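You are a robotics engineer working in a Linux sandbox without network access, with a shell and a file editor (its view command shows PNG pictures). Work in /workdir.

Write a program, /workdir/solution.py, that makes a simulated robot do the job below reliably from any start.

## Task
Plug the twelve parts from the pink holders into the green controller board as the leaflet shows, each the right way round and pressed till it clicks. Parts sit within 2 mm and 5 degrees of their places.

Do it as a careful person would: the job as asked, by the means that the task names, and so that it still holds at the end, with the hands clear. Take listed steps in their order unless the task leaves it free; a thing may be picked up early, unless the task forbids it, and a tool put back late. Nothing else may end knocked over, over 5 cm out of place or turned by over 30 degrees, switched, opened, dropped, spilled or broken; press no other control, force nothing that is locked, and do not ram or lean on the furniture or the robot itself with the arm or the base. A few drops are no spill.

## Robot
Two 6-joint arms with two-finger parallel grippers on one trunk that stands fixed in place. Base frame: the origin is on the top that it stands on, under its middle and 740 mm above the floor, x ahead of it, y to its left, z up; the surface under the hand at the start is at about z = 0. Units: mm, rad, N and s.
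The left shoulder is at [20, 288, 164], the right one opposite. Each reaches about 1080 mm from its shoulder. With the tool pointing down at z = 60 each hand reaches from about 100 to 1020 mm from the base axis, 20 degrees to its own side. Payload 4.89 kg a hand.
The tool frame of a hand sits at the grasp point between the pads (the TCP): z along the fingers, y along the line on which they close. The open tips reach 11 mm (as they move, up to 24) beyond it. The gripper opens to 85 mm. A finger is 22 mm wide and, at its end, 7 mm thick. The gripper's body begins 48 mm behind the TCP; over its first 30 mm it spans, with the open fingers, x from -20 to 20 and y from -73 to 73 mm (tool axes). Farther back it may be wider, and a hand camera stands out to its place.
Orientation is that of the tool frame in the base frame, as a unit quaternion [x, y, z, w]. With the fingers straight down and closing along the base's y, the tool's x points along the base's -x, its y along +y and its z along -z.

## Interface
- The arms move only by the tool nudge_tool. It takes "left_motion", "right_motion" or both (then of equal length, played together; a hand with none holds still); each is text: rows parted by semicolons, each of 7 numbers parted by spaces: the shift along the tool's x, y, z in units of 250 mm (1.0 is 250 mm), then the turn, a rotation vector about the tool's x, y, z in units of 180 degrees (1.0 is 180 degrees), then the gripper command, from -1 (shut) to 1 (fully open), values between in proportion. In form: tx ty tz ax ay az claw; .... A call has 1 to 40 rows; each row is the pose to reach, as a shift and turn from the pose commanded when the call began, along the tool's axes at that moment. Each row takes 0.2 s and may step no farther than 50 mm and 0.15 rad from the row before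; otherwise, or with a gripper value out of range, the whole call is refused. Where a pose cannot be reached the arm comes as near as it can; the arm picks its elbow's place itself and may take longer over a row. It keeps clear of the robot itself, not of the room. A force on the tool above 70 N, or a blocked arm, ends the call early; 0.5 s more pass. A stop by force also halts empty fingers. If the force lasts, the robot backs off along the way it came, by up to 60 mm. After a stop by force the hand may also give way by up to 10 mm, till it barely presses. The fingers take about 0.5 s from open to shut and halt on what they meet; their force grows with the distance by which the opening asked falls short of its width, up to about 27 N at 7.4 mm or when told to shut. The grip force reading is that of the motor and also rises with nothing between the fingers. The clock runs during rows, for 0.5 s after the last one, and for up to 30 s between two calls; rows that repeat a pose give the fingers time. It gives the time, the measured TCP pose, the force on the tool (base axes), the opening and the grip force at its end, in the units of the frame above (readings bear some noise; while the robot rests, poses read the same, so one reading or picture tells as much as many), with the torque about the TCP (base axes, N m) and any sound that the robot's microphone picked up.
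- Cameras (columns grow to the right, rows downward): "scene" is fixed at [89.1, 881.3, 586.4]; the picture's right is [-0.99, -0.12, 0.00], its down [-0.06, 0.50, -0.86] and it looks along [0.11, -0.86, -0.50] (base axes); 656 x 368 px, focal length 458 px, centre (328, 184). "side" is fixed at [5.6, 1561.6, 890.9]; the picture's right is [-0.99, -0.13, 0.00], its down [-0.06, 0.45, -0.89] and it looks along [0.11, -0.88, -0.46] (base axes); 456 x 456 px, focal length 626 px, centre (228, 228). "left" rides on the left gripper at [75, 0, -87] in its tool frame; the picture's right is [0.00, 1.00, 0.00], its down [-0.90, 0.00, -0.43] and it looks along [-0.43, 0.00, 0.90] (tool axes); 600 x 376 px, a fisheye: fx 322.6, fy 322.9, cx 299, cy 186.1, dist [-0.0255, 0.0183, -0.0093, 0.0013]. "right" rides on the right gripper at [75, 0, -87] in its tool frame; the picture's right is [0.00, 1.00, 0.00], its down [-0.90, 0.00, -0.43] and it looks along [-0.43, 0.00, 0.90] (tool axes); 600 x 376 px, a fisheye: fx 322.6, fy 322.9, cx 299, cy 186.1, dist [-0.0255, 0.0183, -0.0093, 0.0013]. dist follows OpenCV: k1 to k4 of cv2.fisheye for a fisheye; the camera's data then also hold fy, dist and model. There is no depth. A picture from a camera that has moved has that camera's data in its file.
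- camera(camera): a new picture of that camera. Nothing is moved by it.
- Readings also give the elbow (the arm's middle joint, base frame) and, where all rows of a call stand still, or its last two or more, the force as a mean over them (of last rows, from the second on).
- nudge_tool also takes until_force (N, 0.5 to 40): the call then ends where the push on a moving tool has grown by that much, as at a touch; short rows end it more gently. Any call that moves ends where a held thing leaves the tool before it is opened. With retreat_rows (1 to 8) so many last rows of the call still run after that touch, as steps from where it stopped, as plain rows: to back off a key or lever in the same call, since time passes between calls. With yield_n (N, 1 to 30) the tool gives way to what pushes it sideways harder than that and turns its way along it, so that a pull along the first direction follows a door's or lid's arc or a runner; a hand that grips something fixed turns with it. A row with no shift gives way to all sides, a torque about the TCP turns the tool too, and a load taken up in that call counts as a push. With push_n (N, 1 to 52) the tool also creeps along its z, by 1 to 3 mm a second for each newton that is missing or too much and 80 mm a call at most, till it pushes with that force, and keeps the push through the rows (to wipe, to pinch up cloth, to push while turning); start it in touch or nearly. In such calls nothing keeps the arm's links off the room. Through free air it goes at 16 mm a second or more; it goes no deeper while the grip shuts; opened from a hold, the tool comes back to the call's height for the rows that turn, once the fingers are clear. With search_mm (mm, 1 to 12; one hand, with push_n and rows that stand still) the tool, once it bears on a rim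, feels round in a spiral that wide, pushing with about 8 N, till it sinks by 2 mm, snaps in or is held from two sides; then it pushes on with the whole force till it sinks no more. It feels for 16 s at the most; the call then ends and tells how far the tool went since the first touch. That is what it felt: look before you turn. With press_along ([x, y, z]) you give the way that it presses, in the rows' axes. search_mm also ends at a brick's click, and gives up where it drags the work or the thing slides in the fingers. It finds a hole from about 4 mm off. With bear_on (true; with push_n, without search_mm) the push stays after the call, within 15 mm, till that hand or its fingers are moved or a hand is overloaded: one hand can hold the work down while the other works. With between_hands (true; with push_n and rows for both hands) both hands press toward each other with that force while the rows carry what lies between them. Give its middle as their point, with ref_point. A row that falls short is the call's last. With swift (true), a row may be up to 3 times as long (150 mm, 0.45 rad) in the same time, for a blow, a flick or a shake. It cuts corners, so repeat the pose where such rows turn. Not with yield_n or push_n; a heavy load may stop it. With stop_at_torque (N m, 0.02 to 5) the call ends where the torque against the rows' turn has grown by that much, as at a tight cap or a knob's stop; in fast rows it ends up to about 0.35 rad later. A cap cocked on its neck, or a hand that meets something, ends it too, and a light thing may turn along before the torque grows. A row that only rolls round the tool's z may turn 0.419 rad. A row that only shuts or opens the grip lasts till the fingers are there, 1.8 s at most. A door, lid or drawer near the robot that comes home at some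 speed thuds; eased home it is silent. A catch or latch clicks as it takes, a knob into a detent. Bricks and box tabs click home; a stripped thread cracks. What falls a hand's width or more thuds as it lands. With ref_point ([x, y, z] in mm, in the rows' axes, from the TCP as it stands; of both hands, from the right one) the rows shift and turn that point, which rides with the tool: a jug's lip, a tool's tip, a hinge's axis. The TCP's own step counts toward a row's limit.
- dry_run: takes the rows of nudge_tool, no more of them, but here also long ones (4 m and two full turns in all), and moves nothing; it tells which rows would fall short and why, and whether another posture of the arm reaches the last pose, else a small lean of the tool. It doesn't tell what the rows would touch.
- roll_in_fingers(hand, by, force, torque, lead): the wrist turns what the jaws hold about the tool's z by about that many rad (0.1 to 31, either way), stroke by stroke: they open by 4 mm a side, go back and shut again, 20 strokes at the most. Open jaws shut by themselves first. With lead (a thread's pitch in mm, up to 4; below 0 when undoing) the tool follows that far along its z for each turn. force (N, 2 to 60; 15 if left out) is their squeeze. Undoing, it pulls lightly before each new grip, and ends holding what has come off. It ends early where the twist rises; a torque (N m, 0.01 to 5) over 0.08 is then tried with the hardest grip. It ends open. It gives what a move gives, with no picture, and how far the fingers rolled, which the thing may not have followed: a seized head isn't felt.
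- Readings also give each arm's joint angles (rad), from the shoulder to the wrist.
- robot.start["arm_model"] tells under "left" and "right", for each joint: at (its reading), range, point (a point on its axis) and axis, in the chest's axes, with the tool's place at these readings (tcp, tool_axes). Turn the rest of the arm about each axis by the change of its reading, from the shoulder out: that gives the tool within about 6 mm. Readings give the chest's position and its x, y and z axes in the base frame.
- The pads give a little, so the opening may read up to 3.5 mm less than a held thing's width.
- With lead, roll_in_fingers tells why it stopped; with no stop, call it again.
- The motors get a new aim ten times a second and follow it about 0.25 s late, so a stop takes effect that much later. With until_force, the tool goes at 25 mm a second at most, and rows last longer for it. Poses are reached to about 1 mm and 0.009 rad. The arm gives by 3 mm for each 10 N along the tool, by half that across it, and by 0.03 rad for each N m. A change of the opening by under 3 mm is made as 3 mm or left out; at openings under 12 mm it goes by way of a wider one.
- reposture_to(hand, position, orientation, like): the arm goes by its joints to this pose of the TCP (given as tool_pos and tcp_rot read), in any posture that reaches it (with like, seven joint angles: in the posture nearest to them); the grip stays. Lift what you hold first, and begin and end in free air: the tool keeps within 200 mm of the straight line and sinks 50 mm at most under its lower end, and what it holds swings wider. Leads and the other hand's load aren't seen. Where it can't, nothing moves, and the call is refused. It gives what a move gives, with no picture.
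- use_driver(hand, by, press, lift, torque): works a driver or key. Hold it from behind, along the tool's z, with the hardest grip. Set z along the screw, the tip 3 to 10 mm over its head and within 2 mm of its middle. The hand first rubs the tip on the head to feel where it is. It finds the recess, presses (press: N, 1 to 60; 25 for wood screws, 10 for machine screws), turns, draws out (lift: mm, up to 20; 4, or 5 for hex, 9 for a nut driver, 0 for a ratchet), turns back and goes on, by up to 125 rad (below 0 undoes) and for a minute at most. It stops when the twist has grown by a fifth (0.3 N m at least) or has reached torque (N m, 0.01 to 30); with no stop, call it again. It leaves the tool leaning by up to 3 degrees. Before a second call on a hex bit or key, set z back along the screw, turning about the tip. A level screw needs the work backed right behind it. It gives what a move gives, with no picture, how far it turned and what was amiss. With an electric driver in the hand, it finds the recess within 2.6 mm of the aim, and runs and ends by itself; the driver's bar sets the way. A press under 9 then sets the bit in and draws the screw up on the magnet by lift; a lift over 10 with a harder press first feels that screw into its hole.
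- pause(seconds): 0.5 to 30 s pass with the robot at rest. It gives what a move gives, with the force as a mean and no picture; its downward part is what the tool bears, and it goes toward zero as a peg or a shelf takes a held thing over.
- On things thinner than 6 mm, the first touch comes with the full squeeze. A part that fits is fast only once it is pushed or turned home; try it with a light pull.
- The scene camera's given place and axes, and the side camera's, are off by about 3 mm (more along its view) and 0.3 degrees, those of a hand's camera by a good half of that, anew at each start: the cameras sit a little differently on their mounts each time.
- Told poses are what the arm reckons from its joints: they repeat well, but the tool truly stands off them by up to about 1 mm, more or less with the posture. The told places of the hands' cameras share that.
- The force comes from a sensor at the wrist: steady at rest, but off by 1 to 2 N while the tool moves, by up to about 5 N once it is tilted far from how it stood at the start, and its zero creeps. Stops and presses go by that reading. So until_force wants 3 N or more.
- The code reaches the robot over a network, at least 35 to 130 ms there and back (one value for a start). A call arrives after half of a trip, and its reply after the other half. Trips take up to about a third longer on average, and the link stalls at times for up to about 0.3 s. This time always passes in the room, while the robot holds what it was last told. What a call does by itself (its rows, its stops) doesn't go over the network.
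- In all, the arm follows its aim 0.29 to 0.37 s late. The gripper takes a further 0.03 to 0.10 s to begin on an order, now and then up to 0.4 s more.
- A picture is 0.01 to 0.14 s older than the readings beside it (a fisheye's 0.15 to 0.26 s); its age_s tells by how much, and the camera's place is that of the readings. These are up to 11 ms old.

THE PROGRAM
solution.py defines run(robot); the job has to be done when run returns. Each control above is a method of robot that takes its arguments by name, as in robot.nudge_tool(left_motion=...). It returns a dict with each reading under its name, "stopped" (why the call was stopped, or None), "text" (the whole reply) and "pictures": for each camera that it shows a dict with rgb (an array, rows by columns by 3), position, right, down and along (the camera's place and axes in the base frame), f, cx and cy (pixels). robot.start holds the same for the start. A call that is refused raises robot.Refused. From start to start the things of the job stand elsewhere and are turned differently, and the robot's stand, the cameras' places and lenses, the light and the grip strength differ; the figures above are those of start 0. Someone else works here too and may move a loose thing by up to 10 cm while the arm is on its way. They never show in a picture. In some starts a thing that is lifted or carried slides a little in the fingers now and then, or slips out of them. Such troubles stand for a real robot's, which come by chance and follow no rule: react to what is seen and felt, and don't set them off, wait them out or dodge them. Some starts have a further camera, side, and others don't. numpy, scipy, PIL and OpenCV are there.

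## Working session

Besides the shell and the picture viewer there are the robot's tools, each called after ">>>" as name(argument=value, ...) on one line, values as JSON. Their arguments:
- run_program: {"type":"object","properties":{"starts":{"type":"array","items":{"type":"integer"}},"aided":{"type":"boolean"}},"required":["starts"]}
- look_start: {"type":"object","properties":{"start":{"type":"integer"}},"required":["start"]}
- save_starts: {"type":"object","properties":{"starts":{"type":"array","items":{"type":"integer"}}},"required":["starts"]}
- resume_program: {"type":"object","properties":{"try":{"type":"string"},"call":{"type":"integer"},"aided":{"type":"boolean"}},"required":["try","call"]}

Start 0 reads:
time_s: 0.0
left_tool_pos: [544.9, 134.6, 264.7]
left_tcp_rot: [-0.001, 1.0, 0.0, 0.0]
left_force: [0.0, 0.0, 0.0]
left_wrist_torque: [0.0, 0.0, 0.0]
left_finger_gap: 85.2
left_grasp_force: 0.1
left_joint angles: [0.291, 0.147, 0.0, 1.625, 1.772, 1.571, 0.293]
left_elbow: [117.2, 396.0, 583.8]
right_tool_pos: [552.3, -400.5, 293.4]
right_tcp_rot: [0.0, 1.0, -0.001, 0.0]
right_force: [0.0, 0.0, 0.0]
right_wrist_torque: [0.0, 0.0, 0.0]
right_finger_gap: 85.2
right_grasp_force: 0.1
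right_joint angles: [-0.236, -0.035, 0.0, 1.742, 1.709, 1.573, -0.236]
right_elbow: [48.1, -410.1, 589.0]
chest position: [-0.3, 0.2, 163.9]
chest axes: [[1.0, 0.0004, 0.0], [-0.0004, 1.0, 0.0], [0.0, 0.0, 1.0]]
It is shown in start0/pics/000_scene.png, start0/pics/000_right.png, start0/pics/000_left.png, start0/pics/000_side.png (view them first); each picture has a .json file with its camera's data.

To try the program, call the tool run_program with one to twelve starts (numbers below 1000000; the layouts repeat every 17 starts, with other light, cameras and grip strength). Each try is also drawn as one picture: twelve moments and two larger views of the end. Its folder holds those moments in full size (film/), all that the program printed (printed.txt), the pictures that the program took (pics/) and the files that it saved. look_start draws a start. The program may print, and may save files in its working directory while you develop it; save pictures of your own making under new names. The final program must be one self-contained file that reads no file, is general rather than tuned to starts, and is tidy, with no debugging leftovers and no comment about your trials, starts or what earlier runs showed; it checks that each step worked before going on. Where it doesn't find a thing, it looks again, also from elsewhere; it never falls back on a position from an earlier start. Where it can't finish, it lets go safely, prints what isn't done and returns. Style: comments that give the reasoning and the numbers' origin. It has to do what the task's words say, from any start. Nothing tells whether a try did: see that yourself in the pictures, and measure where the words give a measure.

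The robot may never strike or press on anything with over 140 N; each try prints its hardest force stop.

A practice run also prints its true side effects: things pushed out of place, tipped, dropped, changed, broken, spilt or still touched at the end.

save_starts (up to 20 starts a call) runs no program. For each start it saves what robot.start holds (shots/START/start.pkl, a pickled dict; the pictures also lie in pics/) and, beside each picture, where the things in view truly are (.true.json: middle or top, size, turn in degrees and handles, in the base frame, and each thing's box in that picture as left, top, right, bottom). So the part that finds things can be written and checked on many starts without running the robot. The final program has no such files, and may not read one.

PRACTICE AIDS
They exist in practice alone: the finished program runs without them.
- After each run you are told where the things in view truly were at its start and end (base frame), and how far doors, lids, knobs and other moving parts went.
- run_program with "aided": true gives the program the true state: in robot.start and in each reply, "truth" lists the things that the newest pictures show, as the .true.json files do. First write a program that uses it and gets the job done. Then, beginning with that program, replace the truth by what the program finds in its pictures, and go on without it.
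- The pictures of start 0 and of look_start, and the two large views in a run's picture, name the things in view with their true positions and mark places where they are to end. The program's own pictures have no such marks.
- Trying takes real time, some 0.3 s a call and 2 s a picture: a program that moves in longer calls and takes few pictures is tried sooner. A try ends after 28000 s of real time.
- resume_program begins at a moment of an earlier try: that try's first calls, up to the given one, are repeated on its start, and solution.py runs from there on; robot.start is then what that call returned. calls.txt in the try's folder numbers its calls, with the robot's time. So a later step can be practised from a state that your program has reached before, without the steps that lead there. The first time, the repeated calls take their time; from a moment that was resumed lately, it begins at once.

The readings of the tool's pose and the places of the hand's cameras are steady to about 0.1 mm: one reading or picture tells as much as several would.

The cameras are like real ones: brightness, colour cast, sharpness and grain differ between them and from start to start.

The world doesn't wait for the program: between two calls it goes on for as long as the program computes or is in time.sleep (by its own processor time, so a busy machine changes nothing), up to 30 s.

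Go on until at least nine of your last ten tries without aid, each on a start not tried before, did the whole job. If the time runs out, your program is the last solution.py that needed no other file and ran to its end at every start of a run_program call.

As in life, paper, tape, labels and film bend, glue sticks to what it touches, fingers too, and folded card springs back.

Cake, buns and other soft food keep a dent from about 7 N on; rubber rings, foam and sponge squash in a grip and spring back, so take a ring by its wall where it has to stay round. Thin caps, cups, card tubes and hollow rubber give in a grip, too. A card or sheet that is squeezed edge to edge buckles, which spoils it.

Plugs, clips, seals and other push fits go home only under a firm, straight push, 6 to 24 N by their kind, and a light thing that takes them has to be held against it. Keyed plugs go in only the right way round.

```bash
cd /workdir; ls -laR . | head -50; for f in start0/pics/*.json; do echo $f; cat $f; echo; done; nproc; free -g; python3 -V
```

```text
.:
total 16
drwxr-xr-x  4 agent agent 4096 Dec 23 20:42 .
drwxr-xr-x 22 root  root  4096 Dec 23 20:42 ..
drwxr-xr-x  2 agent agent 4096 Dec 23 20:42 pics
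drwxr-xr-x  3 agent agent 4096 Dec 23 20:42 start0

./pics:
total 8
drwxr-xr-x 2 agent agent 4096 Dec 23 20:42 .
drwxr-xr-x 4 agent agent 4096 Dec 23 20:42 ..

./start0:
total 12
drwxr-xr-x 3 agent agent 4096 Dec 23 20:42 .
drwxr-xr-x 4 agent agent 4096 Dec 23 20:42 ..
drwxr-xr-x 2 agent agent 4096 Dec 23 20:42 pics

./start0/pics:
total 1244
drwxr-xr-x 2 agent agent   4096 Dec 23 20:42 .
drwxr-xr-x 3 agent agent   4096 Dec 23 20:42 ..
-rw-r--r-- 1 agent agent    269 Jan  1  1970 000_left.json
-rw-r--r-- 1 agent agent 312070 Jan  1  1970 000_left.png
-rw-r--r-- 1 agent agent    271 Jan  1  1970 000_right.json
-rw-r--r-- 1 agent agent 228216 Jan  1  1970 000_right.png
-rw-r--r-- 1 agent agent    195 Jan  1  1970 000_scene.json
-rw-r--r-- 1 agent agent 340778 Jan  1  1970 000_scene.png
-rw-r--r-- 1 agent agent    194 Jan  1  1970 000_side.json
-rw-r--r-- 1 agent agent 358966 Jan  1  1970 000_side.png
start0/pics/000_left.json
{"position": [470.0, 135.1, 351.6], "right": [-0.0022, 1.0, 0.0002], "down": [0.9029, 0.0019, 0.4298], "along": [0.4298, 0.0011, -0.9029], "f": 322.6, "cx": 299.0, "cy": 186.1, "fy": 322.9, "dist": [-0.0255, 0.0183, -0.0093, 0.0013], "model": "fisheye", "age_s": 0.214}
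start0/pics/000_right.json
{"position": [478.2, -400.2, 381.3], "right": [-0.0021, 1.0, -0.0008], "down": [0.9031, 0.0022, 0.4294], "along": [0.4294, 0.0001, -0.9031], "f": 322.6, "cx": 299.0, "cy": 186.1, "fy": 322.9, "dist": [-0.0255, 0.0183, -0.0093, 0.0013], "model": "fisheye", "age_s": 0.177}
start0/pics/000_scene.json
{"position": [89.1, 881.3, 586.4], "right": [-0.9922, -0.1244, 0.0], "down": [-0.0626, 0.4992, -0.8642], "along": [0.1075, -0.8575, -0.5031], "f": 457.8, "cx": 328.0, "cy": 184.0, "age_s": 0.075}
start0/pics/000_side.json
{"position": [5.6, 1561.6, 890.9], "right": [-0.992, -0.1265, 0.0], "down": [-0.0579, 0.4541, -0.8891], "along": [0.1125, -0.8819, -0.4578], "f": 626.4, "cx": 228.0, "cy": 228.0, "age_s": 0.097}
2
               total        used        free      shared  buff/cache   available
Mem:               3           0           3           0           0           3
Swap:              0           0           0
Python 3.13.15
```

View /workdir/start0/pics/000_scene.png

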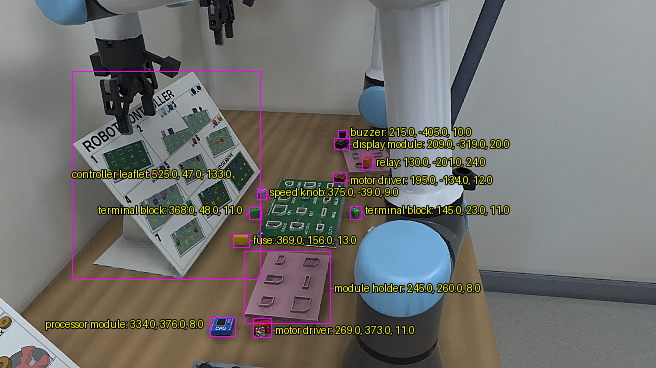

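View /workdir/start0/pics/000_right.png

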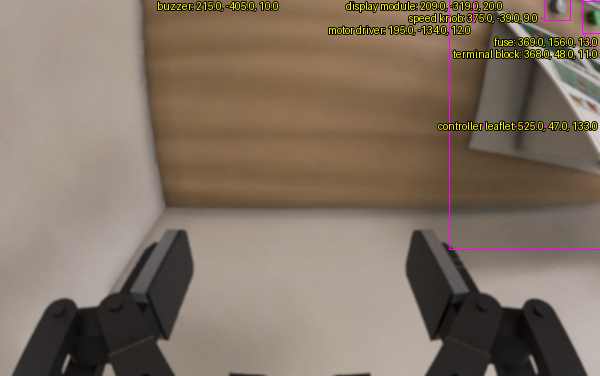

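View /workdir/start0/pics/000_left.png

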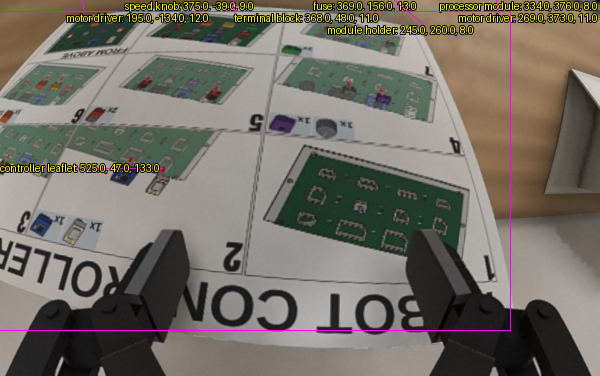

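View /workdir/start0/pics/000_side.png

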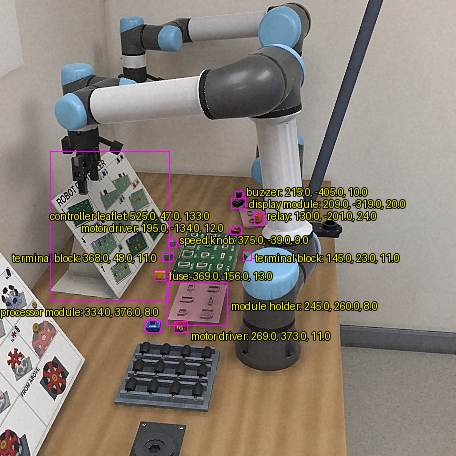

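>>> save_starts(starts=[0,1,2,3,4,5,6,7,8,9,10,11,12,13,14,15,16])

```text
shots/0: start.pkl, pics/000_scene.true.json, pics/000_right.true.json, pics/000_left.true.json, pics/000_side.true.json
shots/1: start.pkl, pics/000_scene.true.json, pics/000_right.true.json, pics/000_left.true.json, pics/000_side.true.json
shots/2: start.pkl, pics/000_scene.true.json, pics/000_right.true.json, pics/000_left.true.json, pics/000_side.true.json
shots/3: start.pkl, pics/000_scene.true.json, pics/000_right.true.json, pics/000_left.true.json, pics/000_side.true.json
shots/4: start.pkl, pics/000_scene.true.json, pics/000_right.true.json, pics/000_left.true.json, pics/000_side.true.json
shots/5: start.pkl, pics/000_scene.true.json, pics/000_right.true.json, pics/000_left.true.json, pics/000_side.true.json
shots/6: start.pkl, pics/000_scene.true.json, pics/000_right.true.json, pics/000_left.true.json, pics/000_side.true.json
shots/7: start.pkl, pics/000_scene.true.json, pics/000_right.true.json, pics/000_left.true.json, pics/000_side.true.json
shots/8: start.pkl, pics/000_scene.true.json, pics/000_right.true.json, pics/000_left.true.json, pics/000_side.true.json
shots/9: start.pkl, pics/000_scene.true.json, pics/000_right.true.json, pics/000_left.true.json, pics/000_side.true.json
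shots/10: start.pkl, pics/000_scene.true.json, pics/000_right.true.json, pics/000_left.true.json, pics/000_side.true.json
shots/11: start.pkl, pics/000_scene.true.json, pics/000_right.true.json, pics/000_left.true.json, pics/000_side.true.json
shots/12: start.pkl, pics/000_scene.true.json, pics/000_right.true.json, pics/000_left.true.json, pics/000_side.true.json
shots/13: start.pkl, pics/000_scene.true.json, pics/000_right.true.json, pics/000_left.true.json, pics/000_side.true.json
shots/14: start.pkl, pics/000_scene.true.json, pics/000_right.true.json, pics/000_left.true.json, pics/000_side.true.json
shots/15: start.pkl, pics/000_scene.true.json, pics/000_right.true.json, pics/000_left.true.json, pics/000_side.true.json
shots/16: start.pkl, pics/000_scene.true.json, pics/000_right.true.json, pics/000_left.true.json, pics/000_side.true.json
```

```bash
cd /workdir; ls -R shots/0; for f in shots/0/pics/*.true.json; do echo $f; cat $f; echo; done; python3 -c "
import pickle
d=pickle.load(open('shots/0/start.pkl','rb'))
for k,v in d.items():
    if k!='pictures': print(k, v)
for k,v in d['pictures'].items():
    print(k,{a:(b if a!='rgb' else b.shape) for a,b in v.items()})
"; pip list 2>/dev/null
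```

```text
shots/0:
pics
start.pkl

shots/0/pics:
000_left.json
000_left.png
000_left.true.json
000_right.json
000_right.png
000_right.true.json
000_scene.json
000_scene.png
000_scene.true.json
000_side.json
000_side.png
000_side.true.json
shots/0/pics/000_left.true.json
{"time_s": 0.0, "things": [{"name": "processor module", "centre": [334.0, 376.0, 8.0], "size": [34.0, 30.0, 16.0], "yaw": -174.0, "tilt": 0, "foot_top_z": [0.0, 16.0], "box": [482, -68, 528, -23]}, {"name": "display module", "centre": [209.0, -319.0, 20.0], "size": [38.0, 26.0, 20.0], "yaw": 59.0, "tilt": 0, "foot_top_z": [10.0, 30.0]}, {"name": "buzzer", "centre": [215.0, -405.0, 10.0], "size": [24.0, 24.0, 20.0], "yaw": -5.0, "tilt": 0, "foot_top_z": [0.0, 21.0]}, {"name": "motor driver", "centre": [269.0, 373.0, 11.0], "size": [22.0, 28.0, 24.0], "yaw": -63.0, "tilt": 90, "foot_top_z": [0.0, 22.0], "box": [477, -113, 521, -69]}, {"name": "speed knob", "centre": [375.0, -39.0, 9.0], "size": [22.0, 22.0, 17.0], "yaw": 118.0, "tilt": 0, "foot_top_z": [0.0, 17.0], "box": [125, -42, 156, -13]}, {"name": "motor driver", "centre": [195.0, -134.0, 12.0], "size": [22.0, 28.0, 24.0], "yaw": 77.0, "tilt": 0, "foot_top_z": [0.0, 24.0], "box": [66, -135, 102, -108]}, {"name": "terminal block", "centre": [145.0, 23.0, 11.0], "size": [24.0, 15.0, 22.0], "yaw": 123.0, "tilt": 0, "foot_top_z": [0.0, 22.0]}, {"name": "fuse", "centre": [369.0, 156.0, 13.0], "size": [29.0, 9.0, 27.0], "yaw": -177.0, "tilt": 0, "foot_top_z": [0.0, 27.0], "box": [313, -68, 326, -38]}, {"name": "relay", "centre": [130.0, -201.0, 24.0], "size": [29.0, 17.0, 28.0], "yaw": -113.0, "tilt": 0, "foot_top_z": [10.0, 39.0]}, {"name": "terminal block", "centre": [368.0, 48.0, 11.0], "size": [24.0, 15.0, 22.0], "yaw": 24.0, "tilt": 0, "foot_top_z":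 [0.0, 22.0], "box": [197, -63, 230, -32]}, {"name": "controller leaflet", "centre": [525.0, 47.0, 133.0], "size": [420.0, 193.0, 265.0], "yaw": -96.0, "tilt": 0, "foot_top_z": [0.0, 265.0], "box": [-52, 11, 510, 330]}, {"name": "module holder", "centre": [245.0, 260.0, 8.0], "size": [170.0, 125.0, 16.0], "yaw": -90.0, "tilt": 0, "foot_top_z": [0.0, 16.0], "box": [327, -173, 520, -56]}]}
shots/0/pics/000_right.true.json
{"time_s": 0.0, "things": [{"name": "processor module", "centre": [334.0, 376.0, 8.0], "size": [34.0, 30.0, 16.0], "yaw": -174.0, "tilt": 0, "foot_top_z": [0.0, 16.0]}, {"name": "display module", "centre": [209.0, -319.0, 20.0], "size": [38.0, 26.0, 20.0], "yaw": 59.0, "tilt": 0, "foot_top_z": [10.0, 30.0], "box": [346, -171, 397, -138]}, {"name": "buzzer", "centre": [215.0, -405.0, 10.0], "size": [24.0, 24.0, 20.0], "yaw": -5.0, "tilt": 0, "foot_top_z": [0.0, 21.0], "box": [285, -162, 307, -143]}, {"name": "motor driver", "centre": [269.0, 373.0, 11.0], "size": [22.0, 28.0, 24.0], "yaw": -63.0, "tilt": 90, "foot_top_z": [0.0, 22.0]}, {"name": "speed knob", "centre": [375.0, -39.0, 9.0], "size": [22.0, 22.0, 17.0], "yaw": 118.0, "tilt": 0, "foot_top_z": [0.0, 17.0], "box": [544, -7, 570, 20]}, {"name": "motor driver", "centre": [195.0, -134.0, 12.0], "size": [22.0, 28.0, 24.0], "yaw": 77.0, "tilt": 0, "foot_top_z": [0.0, 24.0], "box": [477, -143, 526, -103]}, {"name": "terminal block", "centre": [145.0, 23.0, 11.0], "size": [24.0, 15.0, 22.0], "yaw": 123.0, "tilt": 0, "foot_top_z": [0.0, 22.0]}, {"name": "fuse", "centre": [369.0, 156.0, 13.0], "size": [29.0, 9.0, 27.0], "yaw": -177.0, "tilt": 0, "foot_top_z": [0.0, 27.0], "box": [614, 17, 640, 52]}, {"name": "relay", "centre": [130.0, -201.0, 24.0], "size": [29.0, 17.0, 28.0], "yaw": -113.0, "tilt": 0, "foot_top_z":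 [10.0, 39.0]}, {"name": "terminal block", "centre": [368.0, 48.0, 11.0], "size": [24.0, 15.0, 22.0], "yaw": 24.0, "tilt": 0, "foot_top_z": [0.0, 22.0], "box": [582, 1, 606, 33]}, {"name": "controller leaflet", "centre": [525.0, 47.0, 133.0], "size": [420.0, 193.0, 265.0], "yaw": -96.0, "tilt": 0, "foot_top_z": [0.0, 265.0], "box": [449, -1, 657, 249]}, {"name": "module holder", "centre": [245.0, 260.0, 8.0], "size": [170.0, 125.0, 16.0], "yaw": -90.0, "tilt": 0, "foot_top_z": [0.0, 16.0]}]}
shots/0/pics/000_scene.true.json
{"time_s": 0.0, "things": [{"name": "processor module", "centre": [334.0, 376.0, 8.0], "size": [34.0, 30.0, 16.0], "yaw": -174.0, "tilt": 0, "foot_top_z": [0.0, 16.0], "box": [210, 317, 235, 336]}, {"name": "display module", "centre": [209.0, -319.0, 20.0], "size": [38.0, 26.0, 20.0], "yaw": 59.0, "tilt": 0, "foot_top_z": [10.0, 30.0], "box": [334, 138, 349, 149]}, {"name": "buzzer", "centre": [215.0, -405.0, 10.0], "size": [24.0, 24.0, 20.0], "yaw": -5.0, "tilt": 0, "foot_top_z": [0.0, 21.0], "box": [338, 130, 346, 138]}, {"name": "motor driver", "centre": [269.0, 373.0, 11.0], "size": [22.0, 28.0, 24.0], "yaw": -63.0, "tilt": 90, "foot_top_z": [0.0, 22.0], "box": [253, 318, 271, 337]}, {"name": "speed knob", "centre": [375.0, -39.0, 9.0], "size": [22.0, 22.0, 17.0], "yaw": 118.0, "tilt": 0, "foot_top_z": [0.0, 17.0], "box": [257, 188, 266, 199]}, {"name": "motor driver", "centre": [195.0, -134.0, 12.0], "size": [22.0, 28.0, 24.0], "yaw": 77.0, "tilt": 0, "foot_top_z": [0.0, 24.0], "box": [333, 172, 346, 182]}, {"name": "terminal block", "centre": [145.0, 23.0, 11.0], "size": [24.0, 15.0, 22.0], "yaw": 123.0, "tilt": 0, "foot_top_z": [0.0, 22.0], "box": [350, 206, 361, 219]}, {"name": "fuse", "centre": [369.0, 156.0, 13.0], "size": [29.0, 9.0, 27.0],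 "yaw": -177.0, "tilt": 0, "foot_top_z": [0.0, 27.0], "box": [233, 234, 249, 247]}, {"name": "relay", "centre": [130.0, -201.0, 24.0], "size": [29.0, 17.0, 28.0], "yaw": -113.0, "tilt": 0, "foot_top_z": [10.0, 39.0], "box": [362, 155, 372, 169]}, {"name": "terminal block", "centre": [368.0, 48.0, 11.0], "size": [24.0, 15.0, 22.0], "yaw": 24.0, "tilt": 0, "foot_top_z": [0.0, 22.0], "box": [249, 207, 261, 219]}, {"name": "controller leaflet", "centre": [525.0, 47.0, 133.0], "size": [420.0, 193.0, 265.0], "yaw": -96.0, "tilt": 0, "foot_top_z": [0.0, 265.0], "box": [72, 71, 260, 279]}, {"name": "module holder", "centre": [245.0, 260.0, 8.0], "size": [170.0, 125.0, 16.0], "yaw": -90.0, "tilt": 0, "foot_top_z": [0.0, 16.0], "box": [244, 251, 330, 323]}]}
shots/0/pics/000_side.true.json
{"time_s": 0.0, "things": [{"name": "processor module", "centre": [334.0, 376.0, 8.0], "size": [34.0, 30.0, 16.0], "yaw": -174.0, "tilt": 0, "foot_top_z": [0.0, 16.0], "box": [145, 320, 161, 332]}, {"name": "display module", "centre": [209.0, -319.0, 20.0], "size": [38.0, 26.0, 20.0], "yaw": 59.0, "tilt": 0, "foot_top_z": [10.0, 30.0], "box": [231, 198, 245, 208]}, {"name": "buzzer", "centre": [215.0, -405.0, 10.0], "size": [24.0, 24.0, 20.0], "yaw": -5.0, "tilt": 0, "foot_top_z": [0.0, 21.0], "box": [235, 191, 242, 198]}, {"name": "motor driver", "centre": [269.0, 373.0, 11.0], "size": [22.0, 28.0, 24.0], "yaw": -63.0, "tilt": 90, "foot_top_z": [0.0, 22.0], "box": [174, 321, 187, 332]}, {"name": "speed knob", "centre": [375.0, -39.0, 9.0], "size": [22.0, 22.0, 17.0], "yaw": 118.0, "tilt": 0, "foot_top_z": [0.0, 17.0], "box": [168, 239, 176, 247]}, {"name": "motor driver", "centre": [195.0, -134.0, 12.0], "size": [22.0, 28.0, 24.0], "yaw": 77.0, "tilt": 0, "foot_top_z": [0.0, 24.0], "box": [230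, 226, 241, 234]}, {"name": "terminal block", "centre": [145.0, 23.0, 11.0], "size": [24.0, 15.0, 22.0], "yaw": 123.0, "tilt": 0, "foot_top_z": [0.0, 22.0], "box": [243, 251, 251, 260]}, {"name": "fuse", "centre": [369.0, 156.0, 13.0], "size": [29.0, 9.0, 27.0], "yaw": -177.0, "tilt": 0, "foot_top_z": [0.0, 27.0], "box": [154, 270, 165, 280]}, {"name": "relay", "centre": [130.0, -201.0, 24.0], "size": [29.0, 17.0, 28.0], "yaw": -113.0, "tilt": 0, "foot_top_z": [10.0, 39.0], "box": [254, 212, 263, 224]}, {"name": "terminal block", "centre": [368.0, 48.0, 11.0], "size": [24.0, 15.0, 22.0], "yaw": 24.0, "tilt": 0, "foot_top_z": [0.0, 22.0], "box": [163, 252, 173, 261]}, {"name": "controller leaflet", "centre": [525.0, 47.0, 133.0], "size": [420.0, 193.0, 265.0], "yaw": -96.0, "tilt": 0, "foot_top_z": [0.0, 265.0], "box": [50, 151, 169, 300]}, {"name": "module holder", "centre": [245.0, 260.0, 8.0], "size": [170.0, 125.0, 16.0], "yaw": -90.0, "tilt": 0, "foot_top_z": [0.0, 16.0], "box": [167, 282, 227, 325]}]}
stopped None
text time_s: 0.0
left_tool_pos: [544.9, 134.6, 264.7]
left_tcp_rot: [-0.001, 1.0, 0.0, 0.0]
left_force: [0.0, 0.0, 0.0]
left_wrist_torque: [0.0, 0.0, 0.0]
left_finger_gap: 85.2
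left_grasp_force: 0.1
left_joint angles: [0.291, 0.147, 0.0, 1.625, 1.772, 1.571, 0.293]
left_elbow: [117.2, 396.0, 583.8]
right_tool_pos: [552.3, -400.5, 293.4]
right_tcp_rot: [0.0, 1.0, -0.001, 0.0]
right_force: [0.0, 0.0, 0.0]
right_wrist_torque: [0.0, 0.0, 0.0]
right_finger_gap: 85.2
right_grasp_force: 0.1
right_joint angles: [-0.236, -0.035, 0.0, 1.742, 1.709, 1.573, -0.236]
right_elbow: [48.1, -410.1, 589.0]
chest position: [-0.3, 0.2, 163.9]
chest axes: [[1.0, 0.0004, 0.0], [-0.0004, 1.0, 0.0], [0.0, 0.0, 1.0]]
time_s 0.0
left_tool_pos [544.9, 134.6, 264.7]
left_tcp_rot [-0.001, 1.0, 0.0, 0.0]
left_force [0.0, 0.0, 0.0]
left_wrist_torque [0.0, 0.0, 0.0]
left_finger_gap 85.2
left_grasp_force 0.1
left_joint angles [0.291, 0.147, 0.0, 1.625, 1.772, 1.571, 0.293]
left_elbow [117.2, 396.0, 583.8]
right_tool_pos [552.3, -400.5, 293.4]
right_tcp_rot [0.0, 1.0, -0.001, 0.0]
right_force [0.0, 0.0, 0.0]
right_wrist_torque [0.0, 0.0, 0.0]
right_finger_gap 85.2
right_grasp_force 0.1
right_joint angles [-0.236, -0.035, 0.0, 1.742, 1.709, 1.573, -0.236]
right_elbow [48.1, -410.1, 589.0]
chest position [-0.3, 0.2, 163.9]
chest axes [[1.0, 0.0004, 0.0], [-0.0004, 1.0, 0.0], [0.0, 0.0, 1.0]]
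arm_model {'left': {'at': [0.29164, 0.14643, 0.0, 1.62403, 1.77133, 1.57045, 0.29234], 'range': [[-2.96706, 2.96706], [-1.65806, 1.95477], [0.0, 0.0], [0.03491, 2.86234], [-1.15192, 4.76475], [-2.96706, 2.96706], [-3.05433, 3.05433]], 'point': [[60.0, 420.0, 0.0], [20.3, 287.8, 0.0], [20.3, 287.8, 0.0], [117.4, 395.5, 420.5], [485.4, 285.0, 342.7], [448.9, 163.4, 342.7], [544.7, 134.6, 242.8]], 'axis': [[0.0, 0.0, -1.0], [0.2875, 0.9578, 0.0], [0.0, 0.0, 0.0], [0.2875, 0.9578, 0.0], [-0.2875, -0.9578, 0.0], [0.9578, -0.2875, 0.0008], [-0.0007, 0.0006, 1.0]], 'slides': [False, False, False, False, False, False, False], 'tcp': [544.8, 134.5, 100.8], 'tool_axes': [[-1.0, -0.0008, -0.0007], [-0.0008, 1.0, -0.0006], [0.0007, -0.0006, -1.0]]}, 'right': {'at': [-0.23544, -0.03421, 0.0, 1.74149, 1.70798, 1.57272, -0.23597], 'range': [[-2.96706, 2.96706], [-1.65806, 1.95477], [0.0, 0.0], [0.03491, 2.86234], [-1.15192, 4.76475], [-2.96706, 2.96706], [-3.05433, 3.05433]], 'point': [[60.0, -420.0, 0.0], [92.2, -285.8, 0.0], [92.2, -285.8, 0.0], [47.5, -409.8, 424.8], [425.1, -500.4, 371.4], [454.8, -376.9, 371.4], [552.0, -400.5, 271.5]], 'axis': [[0.0, 0.0, 1.0], [0.2333, 0.9724, 0.0], [0.0, 0.0, 0.0], [0.2333, 0.9724, 0.0], [-0.2333, -0.9724, 0.0], [-0.9724, 0.2333, -0.0007], [0.0002, -0.0019, -1.0]], 'slides': [False, False, False, False, False, False, False], 'tcp': [552.1, -400.7, 129.5], 'tool_axes': [[-1.0, -0.0004, -0.0002], [-0.0004, 1.0, -0.0019], [0.0002, -0.0019, -1.0]]}}
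scene {'position': array([ 89.1, 881.3, 586.4]), 'right': array([-0.9922, -0.1244,  0.    ]), 'down': array([-0.0626,  0.4992, -0.8642]), 'along': array([ 0.1075, -0.8575, -0.5031]), 'f': 457.8, 'cx': 328.0, 'cy': 184.0, 'age_s': 0.075, 'rgb': (368, 656, 3)}
right {'position': array([ 478.2, -400.2,  381.3]), 'right': array([-2.1e-03,  1.0e+00, -8.0e-04]), 'down': array([0.9031, 0.0022, 0.4294]), 'along': array([ 4.294e-01,  1.000e-04, -9.031e-01]), 'f': 322.6, 'cx': 299.0, 'cy': 186.1, 'fy': 322.9, 'dist': array([-0.0255,  0.0183, -0.0093,  0.0013]), 'model': 'fisheye', 'age_s': 0.177, 'rgb': (376, 600, 3)}
left {'position': array([470. , 135.1, 351.6]), 'right': array([-2.2e-03,  1.0e+00,  2.0e-04]), 'down': array([0.9029, 0.0019, 0.4298]), 'along': array([ 0.4298,  0.0011, -0.9029]), 'f': 322.6, 'cx': 299.0, 'cy': 186.1, 'fy': 322.9, 'dist': array([-0.0255,  0.0183, -0.0093,  0.0013]), 'model': 'fisheye', 'age_s': 0.214, 'rgb': (376, 600, 3)}
side {'position': array([   5.6, 1561.6,  890.9]), 'right': array([-0.992 , -0.1265,  0.    ]), 'down': array([-0.0579,  0.4541, -0.8891]), 'along': array([ 0.1125, -0.8819, -0.4578]), 'f': 626.4, 'cx': 228.0, 'cy': 228.0, 'age_s': 0.097, 'rgb': (456, 456, 3)}
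```

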